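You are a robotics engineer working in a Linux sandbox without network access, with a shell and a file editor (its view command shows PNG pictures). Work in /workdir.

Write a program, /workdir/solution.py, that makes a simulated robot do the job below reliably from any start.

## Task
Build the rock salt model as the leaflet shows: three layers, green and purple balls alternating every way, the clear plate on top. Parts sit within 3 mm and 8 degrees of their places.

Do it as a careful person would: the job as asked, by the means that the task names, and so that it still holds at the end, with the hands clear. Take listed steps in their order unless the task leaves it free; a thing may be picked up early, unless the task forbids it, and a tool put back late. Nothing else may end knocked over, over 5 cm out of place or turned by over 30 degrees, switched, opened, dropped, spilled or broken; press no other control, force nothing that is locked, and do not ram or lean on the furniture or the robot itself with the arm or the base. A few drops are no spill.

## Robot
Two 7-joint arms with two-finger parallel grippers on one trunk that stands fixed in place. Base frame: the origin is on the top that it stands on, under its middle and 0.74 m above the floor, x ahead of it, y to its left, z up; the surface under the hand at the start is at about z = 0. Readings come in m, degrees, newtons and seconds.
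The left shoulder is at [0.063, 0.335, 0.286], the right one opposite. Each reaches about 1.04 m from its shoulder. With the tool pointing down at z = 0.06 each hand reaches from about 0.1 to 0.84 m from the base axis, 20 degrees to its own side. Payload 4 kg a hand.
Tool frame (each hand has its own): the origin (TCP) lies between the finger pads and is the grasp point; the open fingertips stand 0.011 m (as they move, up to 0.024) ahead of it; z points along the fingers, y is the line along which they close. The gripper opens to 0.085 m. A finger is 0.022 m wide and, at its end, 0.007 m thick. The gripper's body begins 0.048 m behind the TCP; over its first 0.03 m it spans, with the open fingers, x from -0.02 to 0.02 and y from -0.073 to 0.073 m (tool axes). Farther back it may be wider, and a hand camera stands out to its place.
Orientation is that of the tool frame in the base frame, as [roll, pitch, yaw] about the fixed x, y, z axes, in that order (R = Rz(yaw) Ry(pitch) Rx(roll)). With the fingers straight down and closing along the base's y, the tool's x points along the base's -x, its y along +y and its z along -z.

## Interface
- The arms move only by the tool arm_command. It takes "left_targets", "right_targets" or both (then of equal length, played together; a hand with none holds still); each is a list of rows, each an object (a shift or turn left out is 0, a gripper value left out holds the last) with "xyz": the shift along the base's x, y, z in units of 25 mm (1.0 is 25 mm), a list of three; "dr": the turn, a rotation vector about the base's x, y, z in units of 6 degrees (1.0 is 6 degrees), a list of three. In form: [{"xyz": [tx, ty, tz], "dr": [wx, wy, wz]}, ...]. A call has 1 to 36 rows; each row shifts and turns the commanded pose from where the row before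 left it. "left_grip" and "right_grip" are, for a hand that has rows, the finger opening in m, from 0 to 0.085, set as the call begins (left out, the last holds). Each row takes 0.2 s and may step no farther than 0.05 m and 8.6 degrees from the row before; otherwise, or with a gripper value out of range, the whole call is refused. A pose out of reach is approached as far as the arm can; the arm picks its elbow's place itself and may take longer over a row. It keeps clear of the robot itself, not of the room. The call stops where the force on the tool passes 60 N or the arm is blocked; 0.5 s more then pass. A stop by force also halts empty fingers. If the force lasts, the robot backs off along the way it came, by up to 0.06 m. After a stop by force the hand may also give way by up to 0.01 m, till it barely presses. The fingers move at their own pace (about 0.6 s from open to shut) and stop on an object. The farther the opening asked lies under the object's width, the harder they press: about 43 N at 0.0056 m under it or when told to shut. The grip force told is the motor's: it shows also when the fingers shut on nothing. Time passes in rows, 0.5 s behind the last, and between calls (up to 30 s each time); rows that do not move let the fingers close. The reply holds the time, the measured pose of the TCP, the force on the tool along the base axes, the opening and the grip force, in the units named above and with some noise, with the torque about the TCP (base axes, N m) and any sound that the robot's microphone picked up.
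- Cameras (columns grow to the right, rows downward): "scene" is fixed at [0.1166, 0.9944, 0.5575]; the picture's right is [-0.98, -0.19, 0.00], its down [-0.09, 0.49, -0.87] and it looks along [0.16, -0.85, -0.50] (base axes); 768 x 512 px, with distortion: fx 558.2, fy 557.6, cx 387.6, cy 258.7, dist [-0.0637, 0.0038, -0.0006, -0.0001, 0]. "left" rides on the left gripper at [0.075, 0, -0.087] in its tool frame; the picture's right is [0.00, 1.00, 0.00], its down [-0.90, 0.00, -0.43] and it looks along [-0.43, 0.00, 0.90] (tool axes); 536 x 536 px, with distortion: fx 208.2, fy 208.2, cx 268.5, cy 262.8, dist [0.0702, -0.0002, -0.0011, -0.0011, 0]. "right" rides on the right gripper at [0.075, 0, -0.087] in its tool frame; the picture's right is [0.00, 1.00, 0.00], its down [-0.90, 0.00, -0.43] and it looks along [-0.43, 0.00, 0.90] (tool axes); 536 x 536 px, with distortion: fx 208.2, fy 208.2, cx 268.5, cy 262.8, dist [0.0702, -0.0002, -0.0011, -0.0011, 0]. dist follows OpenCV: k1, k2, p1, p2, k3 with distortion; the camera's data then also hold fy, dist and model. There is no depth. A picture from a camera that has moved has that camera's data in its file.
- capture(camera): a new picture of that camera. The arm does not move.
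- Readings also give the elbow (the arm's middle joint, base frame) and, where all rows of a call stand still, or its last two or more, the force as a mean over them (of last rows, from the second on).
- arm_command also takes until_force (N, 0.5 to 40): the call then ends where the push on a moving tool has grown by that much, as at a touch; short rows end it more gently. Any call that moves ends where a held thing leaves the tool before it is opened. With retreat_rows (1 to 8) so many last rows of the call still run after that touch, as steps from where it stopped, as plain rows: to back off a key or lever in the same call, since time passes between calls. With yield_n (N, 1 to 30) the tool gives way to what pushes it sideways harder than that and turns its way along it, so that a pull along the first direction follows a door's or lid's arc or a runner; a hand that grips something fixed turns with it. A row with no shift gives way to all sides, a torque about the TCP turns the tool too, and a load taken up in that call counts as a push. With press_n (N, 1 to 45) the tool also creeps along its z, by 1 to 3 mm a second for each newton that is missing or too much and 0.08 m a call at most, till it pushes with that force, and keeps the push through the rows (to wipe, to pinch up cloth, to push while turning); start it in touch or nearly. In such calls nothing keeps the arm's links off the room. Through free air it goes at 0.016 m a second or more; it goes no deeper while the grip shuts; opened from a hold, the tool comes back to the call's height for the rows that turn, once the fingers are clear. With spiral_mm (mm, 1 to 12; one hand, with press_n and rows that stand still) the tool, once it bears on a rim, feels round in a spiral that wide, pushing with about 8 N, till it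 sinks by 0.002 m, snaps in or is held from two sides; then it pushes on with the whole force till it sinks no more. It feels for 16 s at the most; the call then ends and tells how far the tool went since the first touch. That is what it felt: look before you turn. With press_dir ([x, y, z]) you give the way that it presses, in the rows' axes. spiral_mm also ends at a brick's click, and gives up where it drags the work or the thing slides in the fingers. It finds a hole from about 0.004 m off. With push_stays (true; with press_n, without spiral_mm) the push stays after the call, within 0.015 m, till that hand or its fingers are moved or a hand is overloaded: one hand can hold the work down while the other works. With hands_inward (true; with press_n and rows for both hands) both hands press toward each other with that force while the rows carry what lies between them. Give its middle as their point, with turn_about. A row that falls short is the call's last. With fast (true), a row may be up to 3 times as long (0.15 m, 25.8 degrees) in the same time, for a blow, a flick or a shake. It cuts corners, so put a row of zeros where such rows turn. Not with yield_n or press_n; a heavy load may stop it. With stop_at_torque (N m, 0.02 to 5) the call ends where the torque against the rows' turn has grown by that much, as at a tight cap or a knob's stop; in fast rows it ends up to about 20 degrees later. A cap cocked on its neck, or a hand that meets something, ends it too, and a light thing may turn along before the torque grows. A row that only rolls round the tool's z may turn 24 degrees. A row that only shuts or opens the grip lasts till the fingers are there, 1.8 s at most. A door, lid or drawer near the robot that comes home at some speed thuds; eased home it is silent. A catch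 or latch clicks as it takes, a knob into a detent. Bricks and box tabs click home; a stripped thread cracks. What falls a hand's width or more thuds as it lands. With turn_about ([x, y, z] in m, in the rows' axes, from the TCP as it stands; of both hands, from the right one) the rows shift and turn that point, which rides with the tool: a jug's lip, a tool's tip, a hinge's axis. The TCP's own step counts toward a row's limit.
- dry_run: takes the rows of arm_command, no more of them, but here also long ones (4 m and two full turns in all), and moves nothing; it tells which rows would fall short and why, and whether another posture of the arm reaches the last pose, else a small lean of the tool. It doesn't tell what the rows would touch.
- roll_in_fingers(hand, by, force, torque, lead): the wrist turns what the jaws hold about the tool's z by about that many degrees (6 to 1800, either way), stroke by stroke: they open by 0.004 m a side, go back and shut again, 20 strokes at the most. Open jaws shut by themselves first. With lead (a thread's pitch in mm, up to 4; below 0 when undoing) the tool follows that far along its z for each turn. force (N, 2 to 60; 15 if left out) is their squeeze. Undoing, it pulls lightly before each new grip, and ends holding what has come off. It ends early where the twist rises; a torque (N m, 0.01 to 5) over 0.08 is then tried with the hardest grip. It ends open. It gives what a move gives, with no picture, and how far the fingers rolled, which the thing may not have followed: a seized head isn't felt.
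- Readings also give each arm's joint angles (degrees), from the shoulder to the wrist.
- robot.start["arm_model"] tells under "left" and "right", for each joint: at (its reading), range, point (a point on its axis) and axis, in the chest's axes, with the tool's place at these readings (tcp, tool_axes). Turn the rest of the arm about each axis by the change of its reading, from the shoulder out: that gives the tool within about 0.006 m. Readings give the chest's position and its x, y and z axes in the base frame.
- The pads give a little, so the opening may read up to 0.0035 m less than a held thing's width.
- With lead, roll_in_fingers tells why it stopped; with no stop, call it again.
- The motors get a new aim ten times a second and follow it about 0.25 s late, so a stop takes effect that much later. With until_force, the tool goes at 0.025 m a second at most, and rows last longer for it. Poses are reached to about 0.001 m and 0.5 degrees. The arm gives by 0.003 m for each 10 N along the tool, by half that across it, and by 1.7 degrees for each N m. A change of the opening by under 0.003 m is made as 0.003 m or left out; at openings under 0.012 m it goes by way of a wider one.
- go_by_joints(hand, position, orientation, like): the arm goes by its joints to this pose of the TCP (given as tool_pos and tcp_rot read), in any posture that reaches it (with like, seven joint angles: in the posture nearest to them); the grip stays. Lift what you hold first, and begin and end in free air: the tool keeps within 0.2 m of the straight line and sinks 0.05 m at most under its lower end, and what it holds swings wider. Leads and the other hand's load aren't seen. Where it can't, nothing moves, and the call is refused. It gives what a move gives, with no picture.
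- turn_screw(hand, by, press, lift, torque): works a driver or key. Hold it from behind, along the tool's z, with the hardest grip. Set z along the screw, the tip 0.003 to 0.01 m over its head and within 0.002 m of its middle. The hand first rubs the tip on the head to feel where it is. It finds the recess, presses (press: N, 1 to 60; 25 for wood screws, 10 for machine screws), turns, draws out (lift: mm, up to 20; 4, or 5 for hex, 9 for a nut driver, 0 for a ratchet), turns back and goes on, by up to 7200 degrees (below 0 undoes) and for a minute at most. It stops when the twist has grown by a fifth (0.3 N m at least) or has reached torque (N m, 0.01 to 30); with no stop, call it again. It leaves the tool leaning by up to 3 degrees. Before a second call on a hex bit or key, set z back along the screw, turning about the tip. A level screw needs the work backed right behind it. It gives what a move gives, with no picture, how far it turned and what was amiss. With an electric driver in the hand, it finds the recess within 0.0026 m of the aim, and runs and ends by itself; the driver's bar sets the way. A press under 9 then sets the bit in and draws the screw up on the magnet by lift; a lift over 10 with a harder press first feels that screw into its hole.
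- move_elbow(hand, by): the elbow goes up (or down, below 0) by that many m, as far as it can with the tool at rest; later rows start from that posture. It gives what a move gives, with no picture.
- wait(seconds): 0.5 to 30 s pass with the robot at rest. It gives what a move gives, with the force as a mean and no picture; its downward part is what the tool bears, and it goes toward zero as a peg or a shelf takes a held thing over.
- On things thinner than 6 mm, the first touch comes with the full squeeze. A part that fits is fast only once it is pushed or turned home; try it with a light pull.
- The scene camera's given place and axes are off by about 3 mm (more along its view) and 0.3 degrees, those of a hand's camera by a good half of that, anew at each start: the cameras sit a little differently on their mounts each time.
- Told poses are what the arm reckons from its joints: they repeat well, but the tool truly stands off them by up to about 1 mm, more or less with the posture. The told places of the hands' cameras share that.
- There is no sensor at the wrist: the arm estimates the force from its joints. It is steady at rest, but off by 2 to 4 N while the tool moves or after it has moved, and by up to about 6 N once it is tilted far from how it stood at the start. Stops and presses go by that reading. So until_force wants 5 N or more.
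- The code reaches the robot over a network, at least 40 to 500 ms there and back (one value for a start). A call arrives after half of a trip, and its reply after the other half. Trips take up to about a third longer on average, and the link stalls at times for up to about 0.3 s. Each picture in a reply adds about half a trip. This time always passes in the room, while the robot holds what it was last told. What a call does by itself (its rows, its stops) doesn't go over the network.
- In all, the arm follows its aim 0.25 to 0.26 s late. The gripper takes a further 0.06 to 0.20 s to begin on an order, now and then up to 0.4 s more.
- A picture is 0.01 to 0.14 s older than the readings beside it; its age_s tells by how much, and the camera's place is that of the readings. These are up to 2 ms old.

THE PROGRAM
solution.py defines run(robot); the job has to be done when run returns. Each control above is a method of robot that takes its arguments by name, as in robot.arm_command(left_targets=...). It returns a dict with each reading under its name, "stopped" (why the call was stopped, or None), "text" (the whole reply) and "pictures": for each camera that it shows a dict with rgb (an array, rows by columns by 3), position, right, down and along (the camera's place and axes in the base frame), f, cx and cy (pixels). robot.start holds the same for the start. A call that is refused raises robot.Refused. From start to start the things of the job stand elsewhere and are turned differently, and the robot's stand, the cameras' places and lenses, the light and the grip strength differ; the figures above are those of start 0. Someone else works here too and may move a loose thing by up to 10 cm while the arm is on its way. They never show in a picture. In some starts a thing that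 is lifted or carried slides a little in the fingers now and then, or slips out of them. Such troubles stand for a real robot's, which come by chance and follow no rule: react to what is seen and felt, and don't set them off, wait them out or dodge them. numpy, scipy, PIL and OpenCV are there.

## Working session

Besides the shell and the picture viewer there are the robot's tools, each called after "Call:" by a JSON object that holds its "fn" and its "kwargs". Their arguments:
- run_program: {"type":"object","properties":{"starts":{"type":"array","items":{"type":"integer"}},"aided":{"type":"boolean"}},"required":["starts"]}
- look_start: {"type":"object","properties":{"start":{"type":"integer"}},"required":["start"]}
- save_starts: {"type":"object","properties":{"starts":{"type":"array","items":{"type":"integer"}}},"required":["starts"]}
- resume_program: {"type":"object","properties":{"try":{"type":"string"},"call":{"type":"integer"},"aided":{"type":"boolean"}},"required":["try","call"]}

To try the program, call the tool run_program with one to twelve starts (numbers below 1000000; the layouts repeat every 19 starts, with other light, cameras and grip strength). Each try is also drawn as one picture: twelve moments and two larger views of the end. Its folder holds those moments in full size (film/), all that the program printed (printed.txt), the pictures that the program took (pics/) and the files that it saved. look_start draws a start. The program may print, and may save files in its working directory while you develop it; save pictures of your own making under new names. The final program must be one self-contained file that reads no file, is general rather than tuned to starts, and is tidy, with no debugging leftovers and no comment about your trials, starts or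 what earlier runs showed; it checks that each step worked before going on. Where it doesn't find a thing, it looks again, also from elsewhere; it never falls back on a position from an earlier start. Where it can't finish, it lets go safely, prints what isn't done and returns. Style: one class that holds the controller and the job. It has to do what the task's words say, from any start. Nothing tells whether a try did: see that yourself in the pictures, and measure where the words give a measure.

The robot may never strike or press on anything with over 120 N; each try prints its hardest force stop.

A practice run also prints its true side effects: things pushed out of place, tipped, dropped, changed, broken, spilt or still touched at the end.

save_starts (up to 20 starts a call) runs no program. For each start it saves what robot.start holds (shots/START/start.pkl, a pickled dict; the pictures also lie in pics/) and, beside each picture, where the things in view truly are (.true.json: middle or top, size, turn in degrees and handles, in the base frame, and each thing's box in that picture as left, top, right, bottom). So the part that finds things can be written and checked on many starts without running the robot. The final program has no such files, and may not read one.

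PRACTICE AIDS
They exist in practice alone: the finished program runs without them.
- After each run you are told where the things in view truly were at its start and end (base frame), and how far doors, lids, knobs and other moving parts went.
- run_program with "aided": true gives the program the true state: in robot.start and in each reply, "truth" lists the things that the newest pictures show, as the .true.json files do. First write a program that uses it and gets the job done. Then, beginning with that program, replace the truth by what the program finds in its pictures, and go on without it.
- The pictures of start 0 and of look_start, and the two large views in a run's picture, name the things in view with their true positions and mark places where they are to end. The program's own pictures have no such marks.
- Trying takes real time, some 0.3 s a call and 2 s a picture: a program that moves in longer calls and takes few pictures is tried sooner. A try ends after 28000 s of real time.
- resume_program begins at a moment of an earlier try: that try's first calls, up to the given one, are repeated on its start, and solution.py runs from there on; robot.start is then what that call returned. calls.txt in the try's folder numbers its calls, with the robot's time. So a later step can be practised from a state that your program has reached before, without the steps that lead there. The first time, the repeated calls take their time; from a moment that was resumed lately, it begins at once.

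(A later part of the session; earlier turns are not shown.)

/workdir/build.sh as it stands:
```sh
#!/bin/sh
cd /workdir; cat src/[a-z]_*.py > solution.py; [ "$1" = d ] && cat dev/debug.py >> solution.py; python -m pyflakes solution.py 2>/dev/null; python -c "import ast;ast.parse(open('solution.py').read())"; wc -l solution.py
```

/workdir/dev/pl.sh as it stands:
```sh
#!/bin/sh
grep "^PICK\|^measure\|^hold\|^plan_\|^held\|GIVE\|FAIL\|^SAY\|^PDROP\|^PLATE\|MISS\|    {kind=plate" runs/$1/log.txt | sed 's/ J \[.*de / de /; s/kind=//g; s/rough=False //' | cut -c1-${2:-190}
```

```bash
cd /workdir && cat src/c_fits.py
```

```text
# ---------------------------------------------------------------- the things, measured closely

def leaflet_face(leaflet):
    """Points all over the leaflet's face."""
    slope = np.linspace([-0.006, 0.0, 0.0], [LEAFLET_DEPTH - 0.006, 0.0, LEAFLET_TOP], 24)
    width = np.linspace(-1, 1, 36)[:, None, None] * [0.0, LEAFLET_HALF + 0.008, 0.0]
    return leaflet.centre + (slope + width).reshape(-1, 3) @ spin(leaflet.yaw).T


def fit_board(view, board):
    def contours(x):
        return [(view, *slab_rim(view, at_height(x, 0.0), spin(x[2]), BOARD_HALF, BOARD_TOP), "wood", 0.06)]

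    fit = settle(contours, [*board.centre[:2], board.yaw], [0.008, 0.008, 4], (7, 3))
    return Bag(centre=at_height(fit.x, 0.0), yaw=fit.x[2]) if fit.count >= 45 else None


def stack_capsules(base, stacks):
    return [(seat(base, rod, 0), seat(base, rod, count - 1), 0.019) for rod, count in enumerate(stacks) if count]


def coloured_rims(view, base, stacks):
    """The rims of the base's dots and of the balls on its rods, as (points, outward directions, colour)."""
    rims = []
    for rod, foot in enumerate(rod_feet(base)):
        rims.append((*disc_rim(view, foot + BASE_TOP * UP, UP, DOT_RADIUS, 24), colour_at(rod, 0)))
        for layer in range(stacks[rod]):
            colour = colour_at(rod, layer)
            rims.append((*outline(view, seat(base, rod, layer), RADIUS[colour], 24), colour))
    return rims


def base_contours(view, guess, stacks):
    """A function of (x, y, yaw) that lists the contours of the model which are in sight near that guess."""
    drawn, shown = draw_model(view, guess, stacks), []
    for points, outward, colour in coloured_rims(view, guess, stacks):
        margin = 2 * outward * np.linalg.norm(points - view.origin, axis=1, keepdims=True) / view.lens[0, 0]
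        patch = np.float32(drawn == 1 + COLOURS.index(colour))
        inner, outer = (sample(patch, project(view, points + side * margin)) for side in (-1, 1))
        shown.append((inner > 0.9) & (outer < 0.1))

    def contours(x):
        base = Bag(centre=at_height(x, 0.0), yaw=x[2])
        parts = [(view, points[keep], outward[keep], colour, 0.15)
                 for (points, outward, colour), keep in zip(coloured_rims(view, base, stacks), shown) if keep.any()]
        return parts + [(view, *slab_rim(view, base.centre, spin(base.yaw), BASE_HALF, BASE_TOP, 14), "dark", 0.2)]
    return contours


def fit_base(view, base, stacks):
    """The base near that guess, or None if the picture does not show it there."""
    for reaches in ((7, 4), (3, 2)):
        fit = settle(base_contours(view, base, stacks), [*base.centre[:2], base.yaw], [0.004, 0.004, 3], reaches)
        base = Bag(centre=at_height(fit.x, 0.0), yaw=fit.x[2])
    if fit.count < 25 or fit.share < 0.4 or fit.sigma[:2].max() > 0.0008:
        return None
    drawn = draw_model(view, base, stacks)
    shown = [likeness(view, drawn, cv2.erode(np.uint8(drawn == label), np.ones((3, 3))) > 0) for label in (1, 2)]
    return base if min(shown) > 0.3 and max(shown) > 0.55 else None


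def fit_mount(views, base, stacks):
    """Fits the camera's place on the hand, together with the base that all these views show."""
    models = [base_contours(view, base, stacks) for view in views]

    def contours(x):
        for view in views:
            mounted(view, x[3:])
        return [part for model in models for part in model(x)]

    return settle(contours, [*base.centre[:2], base.yaw, 0, 0, 0, 0, 0, 0],
                  [0.01, 0.01, 5, 0.002, 0.002, 0.003, 0.004, 0.004, 0.004], (7, 4, 2))


def draw_model(view, base, stacks):
    """The colours that the camera should see on the base: 1 for green, 2 for purple, 3 for a rod, which may mirror any."""
    canvas = np.zeros(view.clear.shape, np.uint8)
    feet = list(enumerate(rod_feet(base)))
    for rod, foot in feet:
        paint_post(view, canvas, foot, BASE_TOP, BASE_TOP, DOT_RADIUS, 1 + rod % 2)
    for layer in range(LAYERS):
        z = BASE_TOP + PITCH * (layer + 0.5)
        for rod, foot in feet:
            if layer < stacks[rod]:
                radius = RADIUS[colour_at(rod, layer)]
                paint_post(view, canvas, foot, z - SLEEVE_HALF, z, SLEEVE_RADIUS, 0)
                paint(view, canvas, outline(view, at_height(foot, z), radius)[0], 1 + (rod + layer) % 2)
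                paint_post(view, canvas, foot, z + 0.9 * radius, z + SLEEVE_HALF, SLEEVE_RADIUS, 0)
        for rod, foot in feet:
            if layer >= stacks[rod]:
                paint_post(view, canvas, foot, z - SLEEVE_HALF, z + SLEEVE_HALF, ROD_RADIUS, 3)
    for rod, foot in feet:
        paint_post(view, canvas, foot, PLATE_SEAT, ROD_TOP, ROD_RADIUS, 3)
    return canvas


def likeness(view, drawn, where, doubt=4):
    """The share of those pixels that have the colour drawn; nearer a half if no more than doubt are in sight."""
    where = where & (view.clear > 0.99)
    seen = np.where(view.tint["green"] > 0.2, 1, 2 * (view.tint["purple"] > 0.2))
    return (np.sum(seen[where] == drawn[where]) + doubt / 2) / (where.sum() + doubt)


def shows_more(view, base, stacks, rod):
    """By how much the picture favours one more ball on that rod; from -1 to 1."""
    fewer, more = (draw_model(view, base, stacks + extra * (np.arange(4) == rod)) for extra in (0, 1))
    telling, cross = fewer != more, cv2.getStructuringElement(cv2.MORPH_CROSS, (3, 3))
    for drawn in fewer, more:
        telling &= (drawn != 3) & (cv2.erode(drawn, cross) == cv2.dilate(drawn, cross))
    return likeness(view, more, telling, 20) - likeness(view, fewer, telling, 20)


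def fit_sphere(views, colour, centre, spread, reaches, axis=None):
    """Fits a ball's centre; blur makes the ball seem a little smaller, and by how much is fitted too."""
    bare = [... if axis is None else beside_sleeve(view, colour, centre, axis) for view in views]

    def contours(x):
        parts = []
        for view, keep in zip(views, bare):
            radius = RADIUS[colour] + x[3] * np.linalg.norm(centre - view.origin) / view.lens[0, 0]
            points, outward = outline(view, x[:3], radius, RIM_POINTS)
            parts.append((view, points[keep], outward[keep], colour, 0.2))
        return parts

    fit = settle(contours, [*centre, -0.35], [*spread, 0.2], reaches)
    fit.centre = fit.x[:3]
    return fit


def beside_sleeve(view, colour, centre, axis):
    """Which points of a ball's outline are not hidden by the nearer end of its sleeve."""
    points = outline(view, centre, RADIUS[colour], RIM_POINTS)[0]
    spine = centre + np.sign(dot(axis, view.origin - centre)) * axis * np.linspace(0, SLEEVE_HALF, 8)[:, None]
    gaps = np.linalg.norm(np.cross(unit(points - view.origin)[:, None], spine - view.origin), axis=-1)
    return gaps.min(1) > 1.15 * SLEEVE_RADIUS


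def sleeve_score(view, colour, centre, axes):
    """How well the picture shows a ball's sleeve along each of these axes."""
    radius, eye = RADIUS[colour], view.origin - centre
    sight = unit(eye)
    axes = axes * np.sign(dot(axes, sight) + 1e-9)[:, None]
    facing = dot(axes, sight)
    side = unit(np.cross(axes, sight))
    front = np.cross(side, axes)
    neck = np.sqrt(radius ** 2 - SLEEVE_RADIUS ** 2)
    points, tangents, weights = [], [], []
    for end in (1, -1):
        for edge in (1, -1):
            for height in neck + (SLEEVE_HALF - neck) * np.arange(0.125, 1, 0.25):
                points.append(axes * end * height + side * edge * SLEEVE_RADIUS)
                tangents.append(axes)
                weights.append(np.sqrt(1 - facing ** 2) * (SLEEVE_HALF - neck) / 4)
    for height, size, shown in ((SLEEVE_HALF, SLEEVE_RADIUS, 0), (SLEEVE_HALF, BORE_RADIUS, 0), (neck, SLEEVE_RADIUS, 1),
                                (-SLEEVE_HALF, SLEEVE_RADIUS, 1), (-neck, SLEEVE_RADIUS, 1)):
        for a in np.radians(np.arange(7.5, 360, 15) if shown == 0 else np.arange(-82.5, 90, 15)):
            points.append(axes * height + (front * np.cos(a) + side * np.sin(a)) * size)
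            tangents.append(side * np.cos(a) - front * np.sin(a))
            arc = np.hypot(np.cos(a), np.sin(a) * facing) * size * np.radians(15)
            weights.append(arc * (1 if shown else np.clip(facing * 3, 0.5, 1)))
    points, tangents, weights = np.array(points), np.array(tangents), np.array(weights)
    towards = unit(eye - points)
    hidden = (dot(points, towards) < 0) & (np.linalg.norm(np.cross(points, towards), axis=-1) < radius * 1.03)
    pixels = project(view, centre + points)
    normals = unit(project(view, centre + points + 1e-4 * tangents) - pixels)[..., ::-1] * [1, -1]
    before, after = sample(view.image, pixels - normals), sample(view.image, pixels + normals)
    contrast = np.linalg.norm(after - before, axis=-1) / (np.linalg.norm(after + before, axis=-1) + 30)
    edges = np.sum((np.tanh(contrast / 0.1) - 0.3) * weights * ~hidden * sample(view.clear, pixels), 0)

    ticks = np.linspace(-radius, radius, 21)
    grid = np.stack(np.meshgrid(ticks, ticks), -1).reshape(-1, 2)
    grid = grid[np.linalg.norm(grid, axis=1) < 0.92 * radius]
    skin = grid @ np.array(across(sight)) + np.sqrt(radius ** 2 - np.sum(grid ** 2, 1))[:, None] * sight
    pixels = project(view, centre + skin)
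    tint = sample(view.tint[colour], pixels)
    grey = np.clip(1 - 2 * tint / max(np.percentile(tint, 70), 0.2), -1, 1) * sample(view.clear, pixels)
    covered = np.zeros((len(axes), len(skin)), bool)
    for height in np.linspace(neck, SLEEVE_HALF, 5):
        towards = unit(eye - skin)
        reach = (height - axes @ skin.T) / np.maximum(axes @ towards.T, 1e-3)
        hit = skin + towards * reach[..., None] - axes[:, None] * height
        covered |= (reach > -0.002) & (np.linalg.norm(hit, axis=-1) < SLEEVE_RADIUS)
    return edges + covered @ grey * (ticks[1] - ticks[0]) ** 2 / 0.003


def fit_axis(view, colour, centre, expected):
    """The direction of a ball's sleeve: the expected one, unless the picture clearly shows another."""
    best, steps = expected, np.arange(300)[:, None]
    for within in np.radians([90.0, 18.0, 3.6]):
        tilt = np.arccos(1 - (1 - np.cos(within)) * steps / steps[-1])
        first, second = across(best)
        axes = best * np.cos(tilt) + np.sin(tilt) * (first * np.cos(2.4 * steps) + second * np.sin(2.4 * steps))
        best = axes[sleeve_score(view, colour, centre, axes).argmax()]
    before, after = sleeve_score(view, colour, centre, np.array([expected, best]))
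    return best if after > before + 0.009 else expected


def fit_plate(views, centre, axes, spread, reaches):
    """Fits the plate's outline and holes; spread is for its middle and for its turns about x, y and z."""
    def contours(x):
        parts, now = [], turn_by(x[3:]) @ axes
        for view in views:
            parts.append((view, *slab_rim(view, x[:3], now, PLATE_HALF, PLATE_THICK), "pale", 0.08))
            for hole in rod_feet(Bag(centre=UP * PLATE_THICK / 2, yaw=0.0)) @ now.T + x[:3]:
                points, outward = disc_rim(view, hole, now[:, 2], HOLE_RADIUS, 10)
                parts.append((view, points, -outward, "pale", 0.06))
        return parts

    fit = settle(contours, [*centre, 0, 0, 0], spread, reaches)
    fit.centre, fit.axes = fit.x[:3], turn_by(fit.x[3:]) @ axes
    return fit


def shows_knob(view, centre, axes):
    """Whether a dark knob stands out against the plate that has this middle; seen through the plate it is faint."""
    knob = centre + axes[:, 2] * KNOB_MIDDLE + ring(axes[:, 2], 12) * 0.7 * RADIUS["plate"]
    sheet = centre + ring(axes[:, 2], 24) * 0.8 * PLATE_HALF
    dark, around = (sample(view.tint["dark"] * view.clear, project(view, points)) for points in (knob, sheet))
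    return np.percentile(dark, 80) - np.percentile(around, 60) > 0.53


def facing(view, plate):
    """How squarely the camera sees the plate: 1 from the knob's side, 0 edge on, -1 from the other side."""
    return dot(unit(view.origin - plate.centre), plate.axes[:, 2])


def find_fallen_plate(views):
    """The plate however it lies, on the table or on the tips of the rods; None if it is not seen."""
    fits = []
    for z in (0.02, ROD_TOP):
        for place in best_places(*match_sheet(views, z, AREA), 0.3, 0.04, 3):
            centre = at_height(place.centre, z)
            best = sorted(views, key=lambda view: -exposure(view, centre))[:3]
            for tilt in [np.zeros(3), *(40 * level(place.yaw + 90.0 * np.arange(4)))]:
                fits.append(fit_plate(best, centre, turn_by(tilt) @ spin(place.yaw), [0.01] * 3 + [20] * 3, (9, 6, 4, 2)))
                fits[-1].views = best
    fit = max((fit for fit in fits if fit.share > 0.5 and fit.count > 100), key=lambda fit: fit.count, default=None)
    if not fit:
        return None
    plate = Bag(kind="plate", centre=fit.centre, axes=fit.axes, checked=False, fallen=True)
    square_on = max(fit.views, key=lambda view: facing(view, plate))
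    if fit.centre[2] > KNOB_TOP / 2 and not shows_knob(square_on, fit.centre, fit.axes):
        plate.centre, plate.axes = fit.centre + fit.axes[:, 2] * PLATE_THICK, fit.axes @ FLIP
    return plate


def fit_held(view, part):
    """The part between the fingers as the picture shows it, or None; view and part are in the tool frame."""
    if part.kind != "plate":
        view.tint = {**view.tint, part.kind: view.tint[part.kind] + 0.25 * np.maximum(view.tint["dark"], 0)}
    elif abs(facing(view, part)) < GRAZING:
        return None
    best, lead = None, 1.0
    for slide in SLIDES:
        if part.kind == "plate":
            fit = fit_plate([view], part.centre + slide, part.axes, [0.002, 0.0005, 0.002, 0.3, 1, 3], (9, 4, 2))
        else:
            fit = fit_sphere([view], part.kind, part.centre + slide, [0.001, 0.001, 0.003], (7, 4, 2), part.axes[:, 2])
        if fit.share > 0.5 and fit.count >= 10 and (not best or fit.count > lead * best.count):
            best, lead = fit, 1.0 if slide.any() else 1.3
    return best
```

```bash
cd /workdir && cat src/b_vision.py
```

```text
# ---------------------------------------------------------------- pictures

def project(view, points):
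    """Pixels of base-frame points; what lies behind the camera falls far outside the picture."""
    local = (points - view.origin) @ view.axes
    depth = np.maximum(local[..., 2], 1e-3)
    x, y = local[..., 0] / depth, local[..., 1] / depth
    k1, k2, p1, p2, k3 = view.dist
    r2 = np.minimum(x * x + y * y, 6.0)
    radial = 1 + r2 * (k1 + r2 * (k2 + r2 * k3))
    bent = np.stack([x * radial + 2 * p1 * x * y + p2 * (r2 + 2 * x * x),
                     y * radial + 2 * p2 * x * y + p1 * (r2 + 2 * y * y)], -1)
    pixels = bent * np.diag(view.lens)[:2] + view.lens[:2, 2]
    return np.where(((local[..., 2] > 0.01) & (r2 < 6.0))[..., None], pixels, -1e4)


def rays(view, pixels):
    flat = cv2.undistortPointsIter(np.asarray(pixels, float).reshape(-1, 1, 2), view.lens, view.dist, None, None,
                                   (cv2.TERM_CRITERIA_COUNT, 20, 0))[:, 0]
    return unit(np.c_[flat, np.ones(len(flat))] @ view.axes.T)


def sample(image, pixels):
    """The picture's values at those pixels, zero outside it."""
    flat = pixels.reshape(-1, 2).astype(np.float32)
    padded = np.resize(flat, (len(flat) // 512 + 1, 512, 2))
    values = cv2.remap(image, padded, None, cv2.INTER_LINEAR)
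    return values.reshape(-1, *image.shape[2:])[:len(flat)].reshape(pixels.shape[:-1] + image.shape[2:])


def outline(view, centre, radius, count=32):
    """Points on a sphere's rim as the camera sees it, and the outward directions there."""
    sight = centre - view.origin
    sine = min(radius / np.linalg.norm(sight), 0.9)
    outward = ring(unit(sight), count) * np.sqrt(1 - sine ** 2) - unit(sight) * sine
    return centre + radius * outward, outward


def paint(view, canvas, points, value):
    """Fills the convex hull of the points as the camera sees it."""
    pixels = project(view, points)
    pixels = pixels[pixels[:, 0] > -5e3]
    if len(pixels) > 2:
        cv2.fillConvexPoly(canvas, cv2.convexHull(np.round(pixels * 8).astype(np.int32)), value, shift=3)


def paint_capsule(view, canvas, start, end, radius, value):
    stops = np.linspace(start, end, int(np.linalg.norm(end - start) / 0.05) + 2)
    rims = [outline(view, stop, radius, 20)[0] for stop in stops]
    for pair in zip(rims, rims[1:]):
        paint(view, canvas, np.vstack(pair), value)


def paint_post(view, canvas, foot, bottom, top, radius, value):
    rim = ring(UP, 20) * radius
    paint(view, canvas, np.vstack([at_height(foot, bottom) + rim, at_height(foot, top) + rim]), value)


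def open_area(view, tool, width):
    """The part of the picture that the camera's own hand does not hide."""
    clear = np.ones(view.image.shape[:2], np.float32)
    clear[[0, 1, -2, -1]] = clear[:, [0, 1, -2, -1]] = 0
    for *centre, radius in gripper_spheres(width):
        if centre[2] > -0.09:
            paint(view, clear, outline(view, tool[:3] + tool_axes(tool) @ centre, radius + 0.001, 12)[0], 0)
    clear[int(project(view, tool[:3] + tool_axes(tool) @ [0.02, 0, -0.053])[1]):] = 0
    return clear


def hiding(view, capsules):
    """A copy of the view in which whatever lies behind these capsules counts as unseen."""
    view = Bag(**{**vars(view), "clear": view.clear.copy()})
    for start, end, radius in capsules:
        paint_capsule(view, view.clear, start, end, radius, 0)
    return view


def exposure(view, point):
    """How well a point is seen: 0 if hidden, up to 1 from straight above."""
    return float(sample(view.clear, project(view, point[None]))[0] * unit(view.origin - point)[2])


def on_ray(view, point, z):
    """The point at height z that the camera sees in line with this one."""
    return view.origin + (point - view.origin) * (view.origin[2] - z) / (view.origin[2] - point[2])


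def make_view(picture, tool, width):
    """A hand camera's picture, with its colours reckoned against the table's."""
    left, _, right = np.linalg.svd(np.column_stack([picture["right"], picture["down"], picture["along"]]))
    view = Bag(origin=np.array(picture["position"], float), axes=left @ right, dist=np.array(picture["dist"], float),
               lens=np.array([[picture["f"], 0, picture["cx"]], [0, picture["fy"], picture["cy"]], [0, 0, 1.0]]),
               image=cv2.GaussianBlur(picture["rgb"].astype(np.float32), (0, 0), 0.7))
    view.told = view.origin, view.axes
    view.clear = open_area(view, tool, width)
    logs = np.log(view.image + 8)
    shades = np.dstack([logs[..., 1] - logs[..., 0], logs[..., 2] - logs[..., 1], logs.mean(2)])
    grid = np.argwhere(view.clear[::6, ::6] > 0) * 6
    sights = rays(view, grid[:, ::-1])
    ground = view.origin + sights * (view.origin[2] / np.maximum(-sights[:, 2:], 1e-3))
    bare = (np.abs(ground[:, :2] - [0.27, 0.02]) < [0.25, 0.54]).all(1)
    seen = shades[tuple(grid[bare if bare.sum() > 200 else ...].T)]
    seen = seen[seen[:, 2] >= np.percentile(seen[:, 2], 35)]
    greener, bluer, lighter = np.moveaxis(shades - np.median(seen, 0), 2, 0)
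    view.tint = {"green": np.minimum(greener, (greener - bluer) / 2),
                 "purple": np.minimum((bluer - greener) / 2, 0.25 - greener),
                 "dark": -lighter, "pale": bluer + greener, "wood": -greener - 0.15 * bluer}
    return view


def mounted(view, mount):
    """Corrects the camera's told place by a shift and a turn along the camera's own axes."""
    origin, axes = view.told
    view.origin = origin + axes @ mount[:3]
    view.axes = axes @ Rotation.from_rotvec(mount[3:]).as_matrix()
    return view


def find_edges(view, points, outward, tint, step, reach):
    """Seeks an edge across a model's contour where the tint falls outward by about that step or more."""
    pixels = project(view, points)
    normals = project(view, points + 1e-4 * outward) - pixels
    along = project(view, points + 1e-4 * np.cross(outward, unit(points - view.origin))) - pixels
    normals = unit(normals - unit(along) * dot(normals, unit(along))[:, None])
    offsets = np.arange(-reach - 2, reach + 2.25, 0.5)
    lines = pixels[:, None] + normals[:, None] * offsets[:, None]
    colours, tints, free = sample(view.image, lines), sample(view.tint[tint], lines), sample(view.clear, lines) > 0.99
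    slope = np.linalg.norm(colours[:, 5:-3] - colours[:, 3:-5], axis=2)
    fall = np.clip((tints[:, :-8] - tints[:, 8:]) / step, 0, 1)
    peak = np.pad((slope[:, 1:-1] >= slope[:, :-2]) & (slope[:, 1:-1] >= slope[:, 2:]), ((0, 0), (1, 1)))
    score = np.sqrt(slope) * fall * peak * free[:, :-8] * free[:, 8:] * (1 - 0.4 * (offsets[4:-4] / reach) ** 2)
    rows, best = np.arange(len(pixels)), np.clip(score.argmax(1), 1, score.shape[1] - 2)
    before, here, after = (slope[rows, best + k] for k in (-1, 0, 1))
    offset = offsets[4:-4][best] + 0.25 * (before - after) / np.minimum(before - 2 * here + after, -1e-6)
    found = (score[rows, best] > 0) & (fall[rows, best] > 0.5) & (here > 2.5)
    return Bag(pixels=pixels + normals * np.where(found, offset, 0)[:, None], normals=normals, found=found,
               exposed=free[:, len(offsets) // 2 - 4:len(offsets) // 2 + 5].all(1))


def misfit(view, points, edges):
    """How far, in pixels, the found edges lie outside the model's contour."""
    return dot(edges.pixels - project(view, points), edges.normals)[edges.found]


def settle(contours, start, spread, reaches):
    """Fits a model to its edges.

    contours(parameters) lists (view, points, outward directions, tint, step), and
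    spread is how far each parameter may plausibly lie from its start. Returns the parameters,
    their uncertainty, and the share of the exposed contour that agrees with them.
    """
    start, spread = np.asarray(start, float), np.asarray(spread, float)
    scaled = np.zeros(len(start))
    for reach in reaches:
        edges = [find_edges(*part, reach) for part in contours(start + scaled * spread)]

        def errors(x):
            parts = contours(start + x * spread)
            return np.concatenate([misfit(*part[:2], e) for part, e in zip(parts, edges)])

        for _ in range(4):
            now = errors(scaled)
            slopes = np.column_stack([(errors(scaled + 1e-3 * e) - now) / 1e-3 for e in np.eye(len(start))])
            weights = 1 / (1 + (now / max(0.35, reach / 6)) ** 2) / 0.7 ** 2
            normal = slopes.T @ (slopes * weights[:, None]) + np.eye(len(start))
            scaled = scaled - np.linalg.solve(normal, slopes.T @ (now * weights) + scaled)
    agreeing = np.sum(np.abs(errors(scaled)) < 0.8)
    return Bag(x=start + scaled * spread, sigma=np.sqrt(np.diag(np.linalg.inv(normal))) * spread, count=agreeing,
               share=agreeing / max(sum((e.exposed | e.found).sum() for e in edges), 1))


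def slab_rim(view, centre, axes, half, thick, count=22):
    """The outline of a rectangular slab whose underside has that centre, as the camera sees it."""
    points, outward, half = [], [], np.resize(half, 5)
    for k, normal in enumerate(level(np.arange(4) * 90.0) @ axes.T):
        side = np.cross(axes[:, 2], normal)
        middle = centre + normal * half[k]
        if (dot(view.origin - middle, normal) > 0) != (dot(view.origin - middle, axes[:, 2]) > 0):
            middle = middle + axes[:, 2] * thick
        points.append(middle + side * np.linspace(-0.88, 0.88, count)[:, None] * half[k + 1])
        sight = np.cross(side, middle - view.origin)
        outward.append(np.tile(unit(sight) * np.sign(dot(sight, normal)), (count, 1)))
    return np.vstack(points), np.vstack(outward)


def disc_rim(view, centre, axis, radius, count):
    """The rim of a flat disc, with outward directions square to the line of sight."""
    spokes = ring(axis, count)
    points = centre + spokes * radius
    outward = unit(np.cross(np.cross(axis, spokes), points - view.origin))
    return points, outward * np.sign(dot(outward, spokes))[:, None]


# ---------------------------------------------------------------- flat things

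def chart(views, z, shade, area, cell=0.003):
    """A map of the plane at height z: shade(view) averaged over the views, and how well each cell is seen."""
    xs, ys = np.arange(*area[:, 0], cell), np.arange(*area[:, 1], cell)
    points = np.stack([*np.meshgrid(xs, ys, indexing="ij"), np.full((len(xs), len(ys)), z)], -1)
    total, weight = np.zeros(points.shape[:2]), np.zeros(points.shape[:2])
    for view in views:
        pixels = project(view, points)
        steep = sample(view.clear, pixels) * unit(view.origin - points)[..., 2] ** 4
        total += steep * sample(shade(view).astype(np.float32), pixels)
        weight += steep
    return Bag(value=total / np.maximum(weight, 1e-6), seen=np.minimum(weight / 0.03, 1), points=points, cell=cell)


def match_shape(plan, regions, size, yaws):
    """Scores a shape at each cell of a map. regions(u, v) lists (gain, mask) in the shape's own axes."""
    ticks = np.arange(-int(size / plan.cell), int(size / plan.cell) + 1) * plan.cell
    offsets = np.stack([*np.meshgrid(ticks, ticks, indexing="ij"), np.zeros((len(ticks),) * 2)], -1)
    layers = np.dstack([plan.value * plan.seen, plan.seen]).astype(np.float32)
    best, turn = np.full(plan.value.shape, -1.0), np.zeros(plan.value.shape)
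    for yaw in yaws:
        score, cover = 0.0, 1.0
        for gain, mask in regions(offsets @ level(yaw), offsets @ level(yaw + 90.0)):
            means = cv2.filter2D(layers, -1, (mask / mask.sum()).astype(np.float32), borderType=cv2.BORDER_CONSTANT)
            score = score + gain * means[..., 0] / np.maximum(means[..., 1], 0.05)
            cover = np.minimum(cover, means[..., 1])
        score = score * np.minimum(cover / 0.5, 1)
        turn, best = np.where(score > best, yaw, turn), np.maximum(score, best)
    return best, turn


def best_places(plan, score, turn, least, spacing, count):
    places, score = [], score.copy()
    while len(places) < count and score.max() > least:
        cell = np.unravel_index(score.argmax(), score.shape)
        places.append(Bag(centre=at_height(plan.points[cell], 0.0), yaw=float(turn[cell]), score=score[cell]))
        score[apart(plan.points, plan.points[cell]) < spacing] = -1
    return places


def slab_regions(half_u, half_v, inner, outer):
    def regions(u, v):
        beyond = np.maximum(np.abs(u) - half_u, np.abs(v) - half_v)
        return [(1, (beyond < 0) & (beyond > -inner)), (-1, (beyond > 0) & (beyond < outer))]
    return regions


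def around(point, size):
    return np.clip(np.clip(point[:2], *AREA) + [[-size], [size]], *AREA)


def spot_regions(inner, outer, gain):
    def regions(u, v):
        return [(1, np.hypot(u, v) < inner), (-gain, np.abs(np.hypot(u, v) - outer) < 0.004)]
    return regions


def spot_leaflet(views):
    """The middle of the leaflet's lower edge, or None; yaw is the bearing that it leans away to."""
    def sheet(u, v):
        return [(1, (np.abs(u - 0.05) < 0.05) & (np.abs(v) < 0.18)), (-1, (np.abs(u + 0.04) < 0.03) & (np.abs(v) < 0.18))]

    def edge(u, v):
        return [(1, (np.abs(u) < 0.0035) & (np.abs(v) < LEAFLET_HALF))]

    plan = chart(views, 0.003, lambda view: np.clip(view.tint["pale"], -0.15, 0.3), AHEAD)
    paper, _ = match_shape(plan, sheet, 0.2, np.arange(-30.0, 31, 15))
    plan.value = np.clip(np.gradient(plan.value, axis=0) / 0.02, -1, 1) * cv2.erode(plan.seen, np.ones((5, 5)))
    plan.seen = np.ones_like(plan.seen)
    score, turn = match_shape(plan, edge, 0.22, np.arange(-40.0, 41, 1))
    return next(iter(best_places(plan, score * np.clip(paper / 0.06, 0, 1), turn, 0.65, 1.0, 1)), None)


def spot_boards(views, area):
    plan = chart(views, BOARD_TOP, lambda view: np.clip((view.tint["wood"] - 0.04) / 0.1, 0, 1), area)
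    score, turn = match_shape(plan, slab_regions(*BOARD_HALF, 0.02, 0.012), 0.12, np.arange(0.0, 180, 3))
    return best_places(plan, score, turn, 0.45, 0.1, 2)


def spot_bases(views, area):
    plan = chart(views, BASE_TOP, lambda view: np.clip(view.tint["dark"], -0.5, 1.6) - 3 * np.clip(view.tint["wood"], 0, 0.3), area)
    score, turn = match_shape(plan, slab_regions(BASE_HALF, BASE_HALF, 0.015, 0.015), 0.12, np.arange(0.0, 90, 4))
    return best_places(plan, score, turn, 0.15, 0.04, 4)


def match_sheet(views, z, area):
    """A map of the plane at height z, how much each cell is like the middle of the plate's sheet, and at what yaw."""
    plan = chart(views, z, lambda view: np.clip(view.tint["pale"], -0.05, 0.4) / 0.2 * (view.tint["green"] < 0.15), area, 0.002)
    return plan, *match_shape(plan, slab_regions(PLATE_HALF, PLATE_HALF, 0.014, 0.012), 0.07, np.arange(0.0, 90, 6))


def spot_plates(views, area):
    plan = chart(views, 0.7 * KNOB_TOP, lambda view: np.clip(view.tint["dark"], -1.0, 1.5), area, 0.002)
    knob, _ = match_shape(plan, spot_regions(0.007, 0.024, 1), 0.035, [0.0])
    plan, score, turn = match_sheet(views, PLATE_THICK, area)
    return best_places(plan, np.minimum(score, 1) * np.clip(knob / 0.5, 0, 1), turn, 0.2, 0.04, 5)


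def spot_balls(views, colour, area):
    radius = RADIUS[colour]
    plan = chart(views, SLEEVE_HALF, lambda view: np.clip((view.tint[colour] - 0.18) / 0.2, 0, 1), area, 0.002)
    score, turn = match_shape(plan, spot_regions(radius, 1.3 * radius + 0.008, 1.4), 0.04, [0.0])
    return best_places(plan, score, turn, 0.2, 1.7 * radius, 9)
```

```bash
cd /workdir && cat src/d_space.py | sed -n 60,150p; cat dev/pdrop.py; cat dev/ld.py; cat dev/t2.py; cat dev/t3.py
```

```text
    if part.kind == "plate":
        corners = rod_feet(Bag(centre=np.zeros(3), yaw=0.0)) * 1.4 @ part.axes.T + part.centre
        return np.c_[corners, np.full(4, 0.008)]
    return np.array([[*(part.centre + part.axes[:, 2] * k * (SLEEVE_HALF - 0.004)), SLEEVE_RADIUS if k else RADIUS[part.kind]]
                     for k in (-1, 0, 1)])


def limb_spheres(arm, poses, carried):
    """Centres and radii of spheres that fill the hand and the forearm at each of these poses."""
    limb = posture(arm, poses)
    hand = poses[..., None, :3] + carried[:, :3] @ np.swapaxes(tool_axes(poses), -1, -2)
    forearm = limb.wrist[..., None, :] + (limb.elbow - limb.wrist)[..., None, :] * np.linspace(0.12, 0.8, 6)[:, None]
    return np.concatenate([hand, forearm], -2), np.r_[carried[:, 3], [0.055] * 6]


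def distances(points, solids):
    """How far each point is from the nearest of the solids, up to a hand's width."""
    flat = points.reshape(-1, 3)
    nearest = np.minimum(WALL - flat[:, 0], 0.1)
    low, high = flat.min(0) - 0.1, flat.max(0) + 0.1
    for start, end, radius in solids.capsules:
        if (np.maximum(start, end) + radius > low).all() and (np.minimum(start, end) - radius < high).all():
            way = unit(end - start)
            along = np.clip((flat - start) @ way, 0, np.linalg.norm(end - start))
            nearest = np.minimum(nearest, np.linalg.norm(flat - start - along[:, None] * way, axis=1) - radius)
    for slab, half, top in solids.slabs:
        beyond = np.abs((flat - slab.centre) @ spin(slab.yaw)) - [*np.resize(half, 2), top]
        nearest = np.minimum(nearest, np.linalg.norm(np.maximum(beyond, 0), axis=1) + np.minimum(beyond.max(1), 0))
    if solids.leaflet:
        u, v, z = ((flat - solids.leaflet.centre) @ spin(solids.leaflet.yaw)).T
        face = (z * LEAFLET_DEPTH - u * LEAFLET_TOP) / np.hypot(LEAFLET_DEPTH, LEAFLET_TOP)
        nearest = np.minimum(nearest, np.max([face, np.abs(v) - LEAFLET_HALF, u - LEAFLET_DEPTH, z - LEAFLET_TOP], 0) - 0.008)
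    return nearest.reshape(points.shape[:-1])


def resting_height(kind, axes):
    """How high a part's centre is over what it rests on."""
    sides, rise = axes[2, :2], axes[2, 2]
    if kind == "plate":
        return max(PLATE_HALF * np.abs(sides).sum() - PLATE_THICK * min(rise, 0), RADIUS[kind] * np.hypot(*sides) - KNOB_TOP * rise)
    return max(RADIUS[kind], SLEEVE_HALF * abs(rise) + SLEEVE_RADIUS * np.hypot(*sides))


def stances(part, rough):
    """The headings and rolls at which the fingers can close on a part."""
    if overturned(part):
        edges = np.vstack([part.axes.T[:2], -part.axes.T[:2]])
        return [(bearing(edge) - 90, np.degrees(np.arcsin(edge[2]))) for edge in edges if abs(edge[2]) < 0.6]
    if rough or part.axes[2, 2] > 0.99:
        return [(heading, 0.0) for heading in np.arange(0.0, 360.0, 15.0)]
    return [(bearing(part.axes[:, 2]) + turn, 0.0) for turn in (0.0, 180.0)]


def grasps(part, rough, like=None):
    """Tool poses that grip a part, and their costs; given a pose, only those that resemble it."""
    axis, ways = part.axes[:, 2], stances(part, rough)
    table, period = (RIGHTING_COSTS, 360) if overturned(part) else (UPRIGHT_COSTS, 180)
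    ways = [way for way in ways if like is None or abs(wrap(way[0] - like[3])) < (25 if len(ways) <= 4 else 8)]
    leans = [lean for lean in LEANS if like is None or abs(lean - like[4]) <= 20]
    poses, costs = [], []
    for (heading, roll), lean, depth, shift in product(ways, leans, DEPTHS, ROUGH_SHIFTS if rough else [0.0]):
        tilt = np.degrees(np.arctan2(dot(axis, level(heading)), axis[2]))
        upright = wrap(lean + tilt - 12, period) + 12
        cost = ROUGH_COST + 50 * abs(shift) if rough else np.interp(upright, *zip(*table.items()))
        pose = make_pose(grip_point(part) + shift * level(heading), heading, lean, roll)
        poses.append(drawn_back(pose, fingertip(grip_width(part)) - depth))
        costs.append(cost + DEPTHS[depth] + 0.02 * abs(roll) + (0 if axis[2] > 0.99 else 0.02 * abs(lean)))
    return np.array(poses), np.array(costs)


def best_plan(plans):
    return min(filter(None, plans), key=lambda plan: plan.cost, default=None)


def cheapest(arm, routes, costs, carried, solids):
    """Of these routes (rows of poses) the best that the arm can take: its index and its whole cost."""
    limb = posture(arm, routes)
    slack = ease(limb).min(1)
    costs = np.where(slack < 0, np.inf, costs + 0.2 * np.clip(1 - slack / 20, 0, 1))
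    order = np.argsort(costs)[:min(np.isfinite(costs).sum(), 1500)]
    best = None, np.inf
    for batch in (order[k:k + 30] for k in range(0, len(order), 30)):
        if costs[batch[0]] >= best[1]:
            break
        centres, radii = limb_spheres(arm, routes[batch], carried)
        gap = (np.minimum(distances(centres, solids), centres[..., 2]) - radii).min((1, 2))
        astray = np.clip((np.abs(centres[..., 1]) + radii).max((1, 2)) - 0.6, 0, None)
        total = costs[batch] + np.interp(gap, [-0.0015, 0.0, 0.002, 0.007], [4.0, 1.6, 0.6, 0.0], np.inf) + 20 * astray
        if total.min() < best[1]:
            best = batch[total.argmin()], total.min()
    return best

# ---- practice harness: lets the plate go on its way to the rods
_rng = np.random.default_rng(int(_time.time() * 1e6) % 2**32)
_follow = Debug.follow
def _drop(s, path, grip=None, still=0, careful=False):
    s.drops = getattr(s, "drops", 0)
    names = [x.name for x in traceback.extract_stack()]
    if not (s.held and s.held.kind == "plate" and names[-2] == "travel" and names[-3] == "install" and len(path) > 2 and s.drops < 4):
        return _follow(s, path, grip, still, careful)
    s.drops += 1
    k = int(np.clip(_rng.uniform(0.3, 1.0) * len(path), 1, len(path) - 1))
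    _follow(s, path[:k + 1]); log("PDROP", k, len(path), _fmt(path[k]), "off %.3f" % apart(path[k][:3], s.base.centre))
    return _follow(s, np.array([path[k], path[min(k + 1, len(path) - 1)]]), 0.04, 2) and False
Debug.follow = _drop
_survey = Debug.survey
def _sv(s, tour):
    s.robot.plates = []; _survey(s, tour)
    s.stacks.sum() == 12 and log("PLATE", s.robot.plates[-1:], [_fmt(p) for p in s.loose if p.kind == "plate"], s.capped)
Debug.survey = _sv
_look = Debug.look
def _lk(s):
    v = _look(s); s.robot.plates = vars(s.robot).get("plates", []) + [(t["centre"], t["tilt"]) for t in s.robot.truth or [] if "plate" in t["name"]]; return v
Debug.look = _lk
_inst = Debug.install
def _in(s):
    s.held.kind == "plate" and s.drops < 4 and s.plan_install() and setattr(s, "extra", 1); _inst(s)
_build = Debug.build
def _b(s):
    for k in range(5):
        before = getattr(s, "drops", 0); _build(s)
        if s.capped or s.drops == before or s.drops >= 4 and k: break
Debug.build = _b
PATIENCE = 12
import sys,time,glob,pickle; sys.path.insert(0,'/workdir/dev')
from data import *
exec(''.join(open(f).read() for f in sorted(glob.glob('/workdir/src/[a-z]_*.py'))))
np.set_printoptions(precision=2,suppress=True,linewidth=200)
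_st={}
def load(run,n):
    f=glob.glob('/workdir/runs/%s/c%03d.pkl'%(run,n))[0]; d=pickle.load(open(f,'rb')); d['pic']['rgb']=cv2.imread(f[:-4]+'.png')[...,::-1].copy()
    k=int(f.split('/')[-2].split('start')[1])%19
    if k not in _st: _st[k]=pickle.load(open('/workdir/shots/%d/start.pkl'%k,'rb'))
    b=RockSaltBuilder(Bag(start=_st[k],capture=lambda camera:{'pictures':{camera:d['pic']}})); b.state=d['state']; d.setdefault('world',{'hand':d['hand']}); vars(b).update(d['world']); b.biases=d['world'].get('biases') or {h:np.zeros(3) for h in HANDS}
    v=b.look(); v.d=d; v.rgb=d['pic']['rgb']; return b,v
def frames(run,tag=''):
    for f in sorted(glob.glob('/workdir/runs/%s/c[0-9]*.pkl'%run)):
        if tag in pickle.load(open(f,'rb'))['tag']: yield f.split('/')[-2],int(f.split('/')[-1][1:-4])
def true(v,name,near=None):
    T=[t for t in v.d['truth'] or [] if name in t['name']]
    return min(T,key=lambda t:0 if near is None else np.linalg.norm(t['centre']-near)) if T else None
def overlay(v,point,H,S,parts=(),reach=2,gain=1.0,pts=None):
    uv=project(v,point); im=crop(np.clip(v.rgb*float(gain),0,255).astype(np.uint8),uv,H,S); P=lambda q:tuple(np.round((q-uv+H)*S-.5).astype(int))
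    for p in parts:
        e=find_edges(*p,reach)
        for q,qq,ok,ex in zip(project(p[0],p[1]),e.pixels,e.found,e.exposed):
            if q[0]<-5e3: continue
            cv2.circle(im,P(q),1,(255,0,0) if ex else (0,0,255),-1)
            if ok: cv2.circle(im,P(qq),1,(255,255,0),-1)
    if pts is not None:
        for q in project(v,pts): cv2.circle(im,P(q),1,(0,255,255),-1)
    return im
RUNS=[r.split('/')[-1] for r in sorted(glob.glob('/workdir/runs/00[56]*'))]
_load=load
def load(run,n):
    b,v=_load(run,n)
    for p in b.loose: vars(p).setdefault('fallen',False)
    return b,v
exec(open('/workdir/dev/ld.py').read())
def surveys(run):
    F=[(n,pickle.load(open('/workdir/runs/%s/c%03d.pkl'%(run,n),'rb'))['tag']) for r,n in frames(run)]
    out=[]
    for n,t in F:
        if t=='survey':
            if out and out[-1][-1]==n-1 and len(out[-1])<8: out[-1].append(n)
            else: out.append([n])
    return out
if __name__=='__main__':
  for run in sys.argv[1:]:
    for ns in surveys(run):
        V=[load(run,n) for n in ns]; b=V[0][0]; V=[v for _,v in V]
        T=[true(v,'plate') for v in V if true(v,'plate')]; t=T[0] if T else None
        t0=time.process_time(); p=find_fallen_plate(V)
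        print(run,ns[0],len(ns),'%.1fs'%(time.process_time()-t0),t and (t['centre'],t['tilt'],t['yaw']%90),p and ('err',(p.centre+p.axes[:,2]*0.0135-t['centre'])*1000,'tilt %.1f'%angle_between(p.axes[:,2],UP),'yaw %.1f %.1f'%(bearing(p.axes[:,0])%90,bearing(p.axes[:,1])%90)))
__name__='x'
exec(open('/workdir/dev/t2.py').read())
for run in sys.argv[1:]:
    ns=surveys(run)[-1]
    V=[load(run,n) for n in ns]; b=V[-1][0]; V=[v for _,v in V]
    b.stacks=np.full(4,3); p=find_fallen_plate(V); b.loose=[p]
    t0=time.process_time(); plan=b.plan_grasp(p)
    print(run,'base',b.base.centre,'plate',p.centre,p.axes[:,2],plan and (plan.hand,plan.pose,plan.cost),'%.1fs'%(time.process_time()-t0))
    if not plan: continue
    b.hand=plan.hand; b.set_grip=lambda w:None; b.pose=lambda hand=None,P=b.pose,h=plan.hand:plan.pose if hand in (None,h) else P(hand)
    b.grasp(p,plan.span); print('  held',b.held.centre*1000,b.held.axes[:,2], b.plan_install() and 'install')
    t0=time.process_time(); d=b.plan_put_down(); print('  put',d and (d.spot,d.yaw,d.rest,d.pose),'%.1fs'%(time.process_time()-t0))
```

```bash
cd /workdir && cat dev/debug.py; cat dev/mkres2.py; for s in 120 121; do echo == $s; dev/pl.sh 030_start$s 150 | grep -n "PDROP\|PLATE\|plate" | tail -22; done
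```

```text
# ---- development logging
import builtins, pickle, time as _time, traceback
_f = open("log.txt", "w")
np.set_printoptions(suppress=True, linewidth=250, precision=4)
def log(*a): builtins.print(*a, file=_f, flush=True)
def print(*a): log("SAY", *a); ("built" in str(a) or "Not done" in str(a) or "refused" in str(a)) and builtins.print(*a)
def _fmt(v):
    if isinstance(v, Bag): return "{" + " ".join(f"{k}={_fmt(x)}" for k, x in vars(v).items() if k in ("kind","hand","pose","cost","rod","turn","centre","yaw","rest","part","rough")) + (" ax=%s"%np.round(v.axes[:,2],2) if hasattr(v,"kind") and hasattr(v,"axes") else "") + "}"
    if isinstance(v, np.ndarray): return "[" + " ".join("%.4f" % x if abs(x) < 1 else "%.1f" % x for x in v.ravel()[:9]) + "]"
    if isinstance(v, float): return "%.3f" % v
    return str(v)
class _Robot:
    def __init__(s, r): s.r = r; s.start = r.start; s.Refused = r.Refused; s.calls = 0; s.n = 0
    def __getattr__(s, k):
        def f(**a):
            if s.n > 260: raise RuntimeError("picture budget")
            s.calls += 1; o = getattr(s.r, k)(**a)
            if k == "capture":
                b = s.b; s.n += 1; h = a["camera"]; pic = dict(o["pictures"][h]); rgb = pic.pop("rgb")
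                cv2.imwrite(f"c{s.n:03d}.png", rgb[..., ::-1])
                pickle.dump(dict(pic=pic, hand=h, tag=[x.name for x in traceback.extract_stack()][-3], truth=o.get("truth"), state={k: v for k, v in b.state.items() if k not in ("pictures", "truth")},
                                 world={k: getattr(b, k) for k in ("mounts","biases","held","leaflet","base","boards","loose","stacks","hand")}), open(f"c{s.n:03d}.pkl", "wb"))
                s.truth = o.get("truth"); log(f"  #{s.calls} pic {s.n}")
            return o
        return f
class Debug(RockSaltBuilder):
    def follow(s, path, grip=None, still=0, careful=False):
        ok = super().follow(path, grip, still, careful); o = s.state; h = s.hand
        e = s.pose() - path[-1]; e[3] = wrap(e[3]); q = posture(s.arms[h], path[-1])
        log(f"  #{s.robot.calls} t{o['t']:.0f}", h[0], "c" if careful else "m", len(path) - 1, _fmt(path[-1]), "err", np.round(e[:3] * 1000, 1), np.round(e[3:], 1), "F", o[h + "_force"], "w", o[h + "_width"],
            "J", np.round(o[h + "_joint angles"]).astype(int), "de %.2f" % np.linalg.norm(o[h + "_elbow"] - q.elbow), "" if ok else "FAIL " + str(o["stopped"] or [l for l in o["text"].split("\n") if "out of reach" in l])[:190])
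        return ok
def _wrap(name, after):
    base = getattr(RockSaltBuilder, name)
    def f(s, *a, **k):
        r = base(s, *a, **k); after(s, r, *a, **k); return r
    setattr(Debug, name, f)
def _true(s, part):
    T = [t for t in getattr(s.robot, "truth", None) or [] if part.kind in t["name"]]
    if not T: return ""
    t = min(T, key=lambda t: np.linalg.norm(t["centre"] - part.centre)); return "true-est %s tilt %s" % (np.round((t["centre"] - part.centre) * 1000, 1), t["tilt"])
_held, _fit_held = [None], fit_held
def fit_held(*a):
    _held[0] = _fit_held(*a); return _held[0]
_caller = lambda: traceback.extract_stack()[-4].name
_wrap("measure", lambda s, r, p, v: (_caller() == "pick") and log("measure", r, _fmt(p), _true(s, p)))
_wrap("measure_held", lambda s, r, v: log("held", _fmt(s.held), "sh %.2f n %d" % (_held[0].share, _held[0].count) if _held[0] else "UNSEEN", _true(s, s.carried())))
_wrap("grasp", lambda s, r, p, w: log("hold", w, s.width(), _fmt(s.held)))
_wrap("locate_base", lambda s, r, v, a: log("base", r, _fmt(s.base)))
_wrap("survey", lambda s, r, t: log("SURVEY", _fmt(s.leaflet), _fmt(s.base), *map(_fmt, s.boards), "\n   ", "\n    ".join(map(_fmt, s.loose)), "\n", s.mounts))
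_wrap("plan_install", lambda s, r, like=None: (not like or not r) and log("plan_install", _fmt(r)))
_wrap("plan_put_down", lambda s, r, like=None: log("plan_put_down", _fmt(r)))
_wrap("inspect", lambda s, r: log("INSPECT", s.stacks, s.capped))
_unwind = RockSaltBuilder.unwind
def _u(s):
    j = s.joints(); _unwind(s); j != s.joints() and log("UNWIND", j, s.joints())
Debug.unwind = _u
_recount = RockSaltBuilder.recount
def _r(s, *a):
    log("MARGINS", s.stacks, [(rod, ch, round(float(-ch * np.mean([_more(v, s.base, np.minimum(s.stacks, s.stacks + ch * (np.arange(4) == rod)), rod) for v in a[0]])), 2)) for rod in range(4) for ch in (1, -1) if 0 <= s.stacks[rod] + ch <= 3])
    j = s.stacks.copy(); _recount(s, *a); (j != s.stacks).any() and log("RECOUNT", j, s.stacks)
Debug.recount = _r
_wrap("give_way", lambda s, r, p: log("GIVE WAY"))
_wrap("thread", lambda s, r, p, n: log("thread" if r else "MISS", n))
_pick = RockSaltBuilder.pick
Debug.pick = lambda s, plan: (log("PICK", _fmt(plan), s.stacks), _pick(s, plan))[1]
_more = shows_more
def shows_more(*a):
    r = _more(*a); traceback.extract_stack()[-2].name == "confirm" and log("shows_more %.2f" % r); return r
def run(robot):
    r = _Robot(robot); r.b = Debug(r)
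    try: r.b.run()
    except Exception: log(traceback.format_exc()); raise
    log("END calls", r.calls, "pics", r.n, "cpu %.0f" % _time.process_time())
"""usage: mkres2.py RUN PIC HAND [harness.py]  builds a solution.py that goes on with the world model saved at that picture"""
import sys,os,re,base64,zlib
RUN,n,hand=sys.argv[1:4]
exec(open('/workdir/dev/ld.py').read())
b,v=load(RUN,int(n)); w=dict(v.d['world'],arms=b.arms,capped=False,unsure=True,setbacks=[],hand=hand,held=None,loose=[]); print(w['stacks'])
os.system("cd /workdir && ./build.sh d >/dev/null && cat %s >> solution.py"%(sys.argv[4:] or ['/dev/null'])[0])
open('/workdir/solution.py','a').write('''
import base64, zlib
PATIENCE = 8
def run(robot):
    w = pickle.loads(zlib.decompress(base64.b64decode(%r)))
    r = _Robot(robot); r.b = b = Debug.__new__(Debug); vars(b).update(w); b.robot = r; b.state = robot.wait(seconds=0.5)
    try: b.build(); b.park(); builtins.print("capped", b.capped, "drops", getattr(b, "drops", 0))
    except Exception: log(traceback.format_exc()); builtins.print("EXC", traceback.format_exc()[-300:])
    log("END calls", r.calls, "pics", r.n)
'''%base64.b64encode(zlib.compress(pickle.dumps(w))).decode())
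== 120
1:    {plate centre=[0.2519 -0.1942 0.0000] ax=[ 0. -0.  1.]} 
99:PICK {part={plate centre=[0.2519 -0.1942 0.0000] ax=[ 0. -0.  1.]} hand=left pose=[0.2519 -0.1942 0.0323 180.0 0.0000 0.0000] cost=0.263} [3 3 3 3]
100:measure True {plate centre=[0.2530 -0.1937 -0.0000] ax=[0. 0. 1.]} true-est [ 0.   0.7 14. ] tilt 0
101:measure True {plate centre=[0.2533 -0.1939 -0.0000] ax=[0. 0. 1.]} true-est [-0.3  0.9 14. ] tilt 0
102:measure True {plate centre=[0.2540 -0.1932 -0.0000] ax=[0. 0. 1.]} true-est [-1.   0.2 14. ] tilt 0
103:hold 0.021 0.0197 {plate centre=[-0.0001 0.0000 0.0329] ax=[ 0.  0. -1.]}
104:plan_install {plate rod=None turn=90 pose=[0.2708 0.1673 0.1852 30.0 0.1999 0.0000]}
105:PDROP 33 36 [0.2708 0.1673 0.2700 390.0 0.1999 0.0000] off 0.000
106:SAY plate: not held
107:PLATE [([0.274, 0.165, 0.18], 7)] [] True
== 121
161:measure True {plate centre=[0.1965 0.0851 0.0000] ax=[ 0. -0.  1.]} true-est [ 1.5 -4.1 23. ] tilt 18
162:measure False {plate centre=[0.1965 0.0851 0.0000] ax=[ 0. -0.  1.]} true-est [ 1.5 -4.1 23. ] tilt 18
164:PICK {part={plate centre=[0.1965 0.0851 0.0000] ax=[ 0. -0.  1.]} hand=left pose=[0.1978 0.0827 0.0356 300.0 -10.0 0.0000] cost=2.294} [3 3 3 3]
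165:measure False {plate centre=[0.1965 0.0851 0.0000] ax=[ 0. -0.  1.]} true-est [ 1.5 -4.1 23. ] tilt 18
166:    {plate centre=[0.1979 0.0851 -0.0000] ax=[-0. -0.  1.]} 
167:PLATE [([0.198, 0.081, 0.023], 18)] ['{plate centre=[0.1979 0.0851 -0.0000] ax=[-0. -0.  1.]}'] False
168:PICK {part={plate centre=[0.1979 0.0851 -0.0000] ax=[-0. -0.  1.]} hand=left pose=[0.1998 0.0831 0.0356 315.0 -10.0 0.0000] cost=1.935} [3 3 3 3]
169:measure True {plate centre=[0.1948 0.0879 0.0000] ax=[ 0. -0.  1.]} true-est [ 3.2 -6.9 23. ] tilt 18
170:measure False {plate centre=[0.1948 0.0879 0.0000] ax=[ 0. -0.  1.]} true-est [ 3.2 -6.9 23. ] tilt 18
172:PICK {part={plate centre=[0.1948 0.0879 0.0000] ax=[ 0. -0.  1.]} hand=left pose=[0.1956 0.0853 0.0356 285.0 -10.0 0.0000] cost=2.031} [3 3 3 3]
173:measure False {plate centre=[0.1948 0.0879 0.0000] ax=[ 0. -0.  1.]} true-est [ 3.2 -6.9 23. ] tilt 18
174:    {plate centre=[0.1973 0.0853 0.0078] ax=[ 0.06 -0.21  0.98]} 
175:PLATE [([0.198, 0.081, 0.023], 18)] ['{plate centre=[0.1973 0.0853 0.0078] ax=[ 0.06 -0.21  0.98]}'] False
176:PICK {part={plate centre=[0.1973 0.0853 0.0078] ax=[ 0.06 -0.21  0.98]} hand=left pose=[0.1993 0.0785 0.0428 -73.6 -10.0 0.0000] cost=1.739} [3 3 3 3]
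177:measure True {plate centre=[0.1969 0.0867 0.0089] ax=[ 0.03 -0.24  0.97]} true-est [ 1.1 -5.7 14.1] tilt 18
178:measure True {plate centre=[0.1972 0.0866 0.0100] ax=[-0.02 -0.28  0.96]} true-est [ 0.8 -5.6 13. ] tilt 18
179:measure True {plate centre=[0.1974 0.0862 0.0109] ax=[-0.03 -0.3   0.95]} true-est [ 0.6 -5.2 12.1] tilt 18
180:hold 0.021 0.0199 {plate centre=[0.0014 -0.0000 0.0356] ax=[-0.04  0.   -1.  ]}
181:plan_install {plate rod=None turn=0 pose=[0.2539 0.1806 0.1879 -3.1 -2.5 0.0000]}
182:PDROP 15 19 [0.2497 0.1731 0.2700 -9.6 -3.7 -0.0201] off 0.009
183:SAY plate: not held
184:SAY Not done: 11 of the 12 balls are on the rods, and the top plate is not.
```

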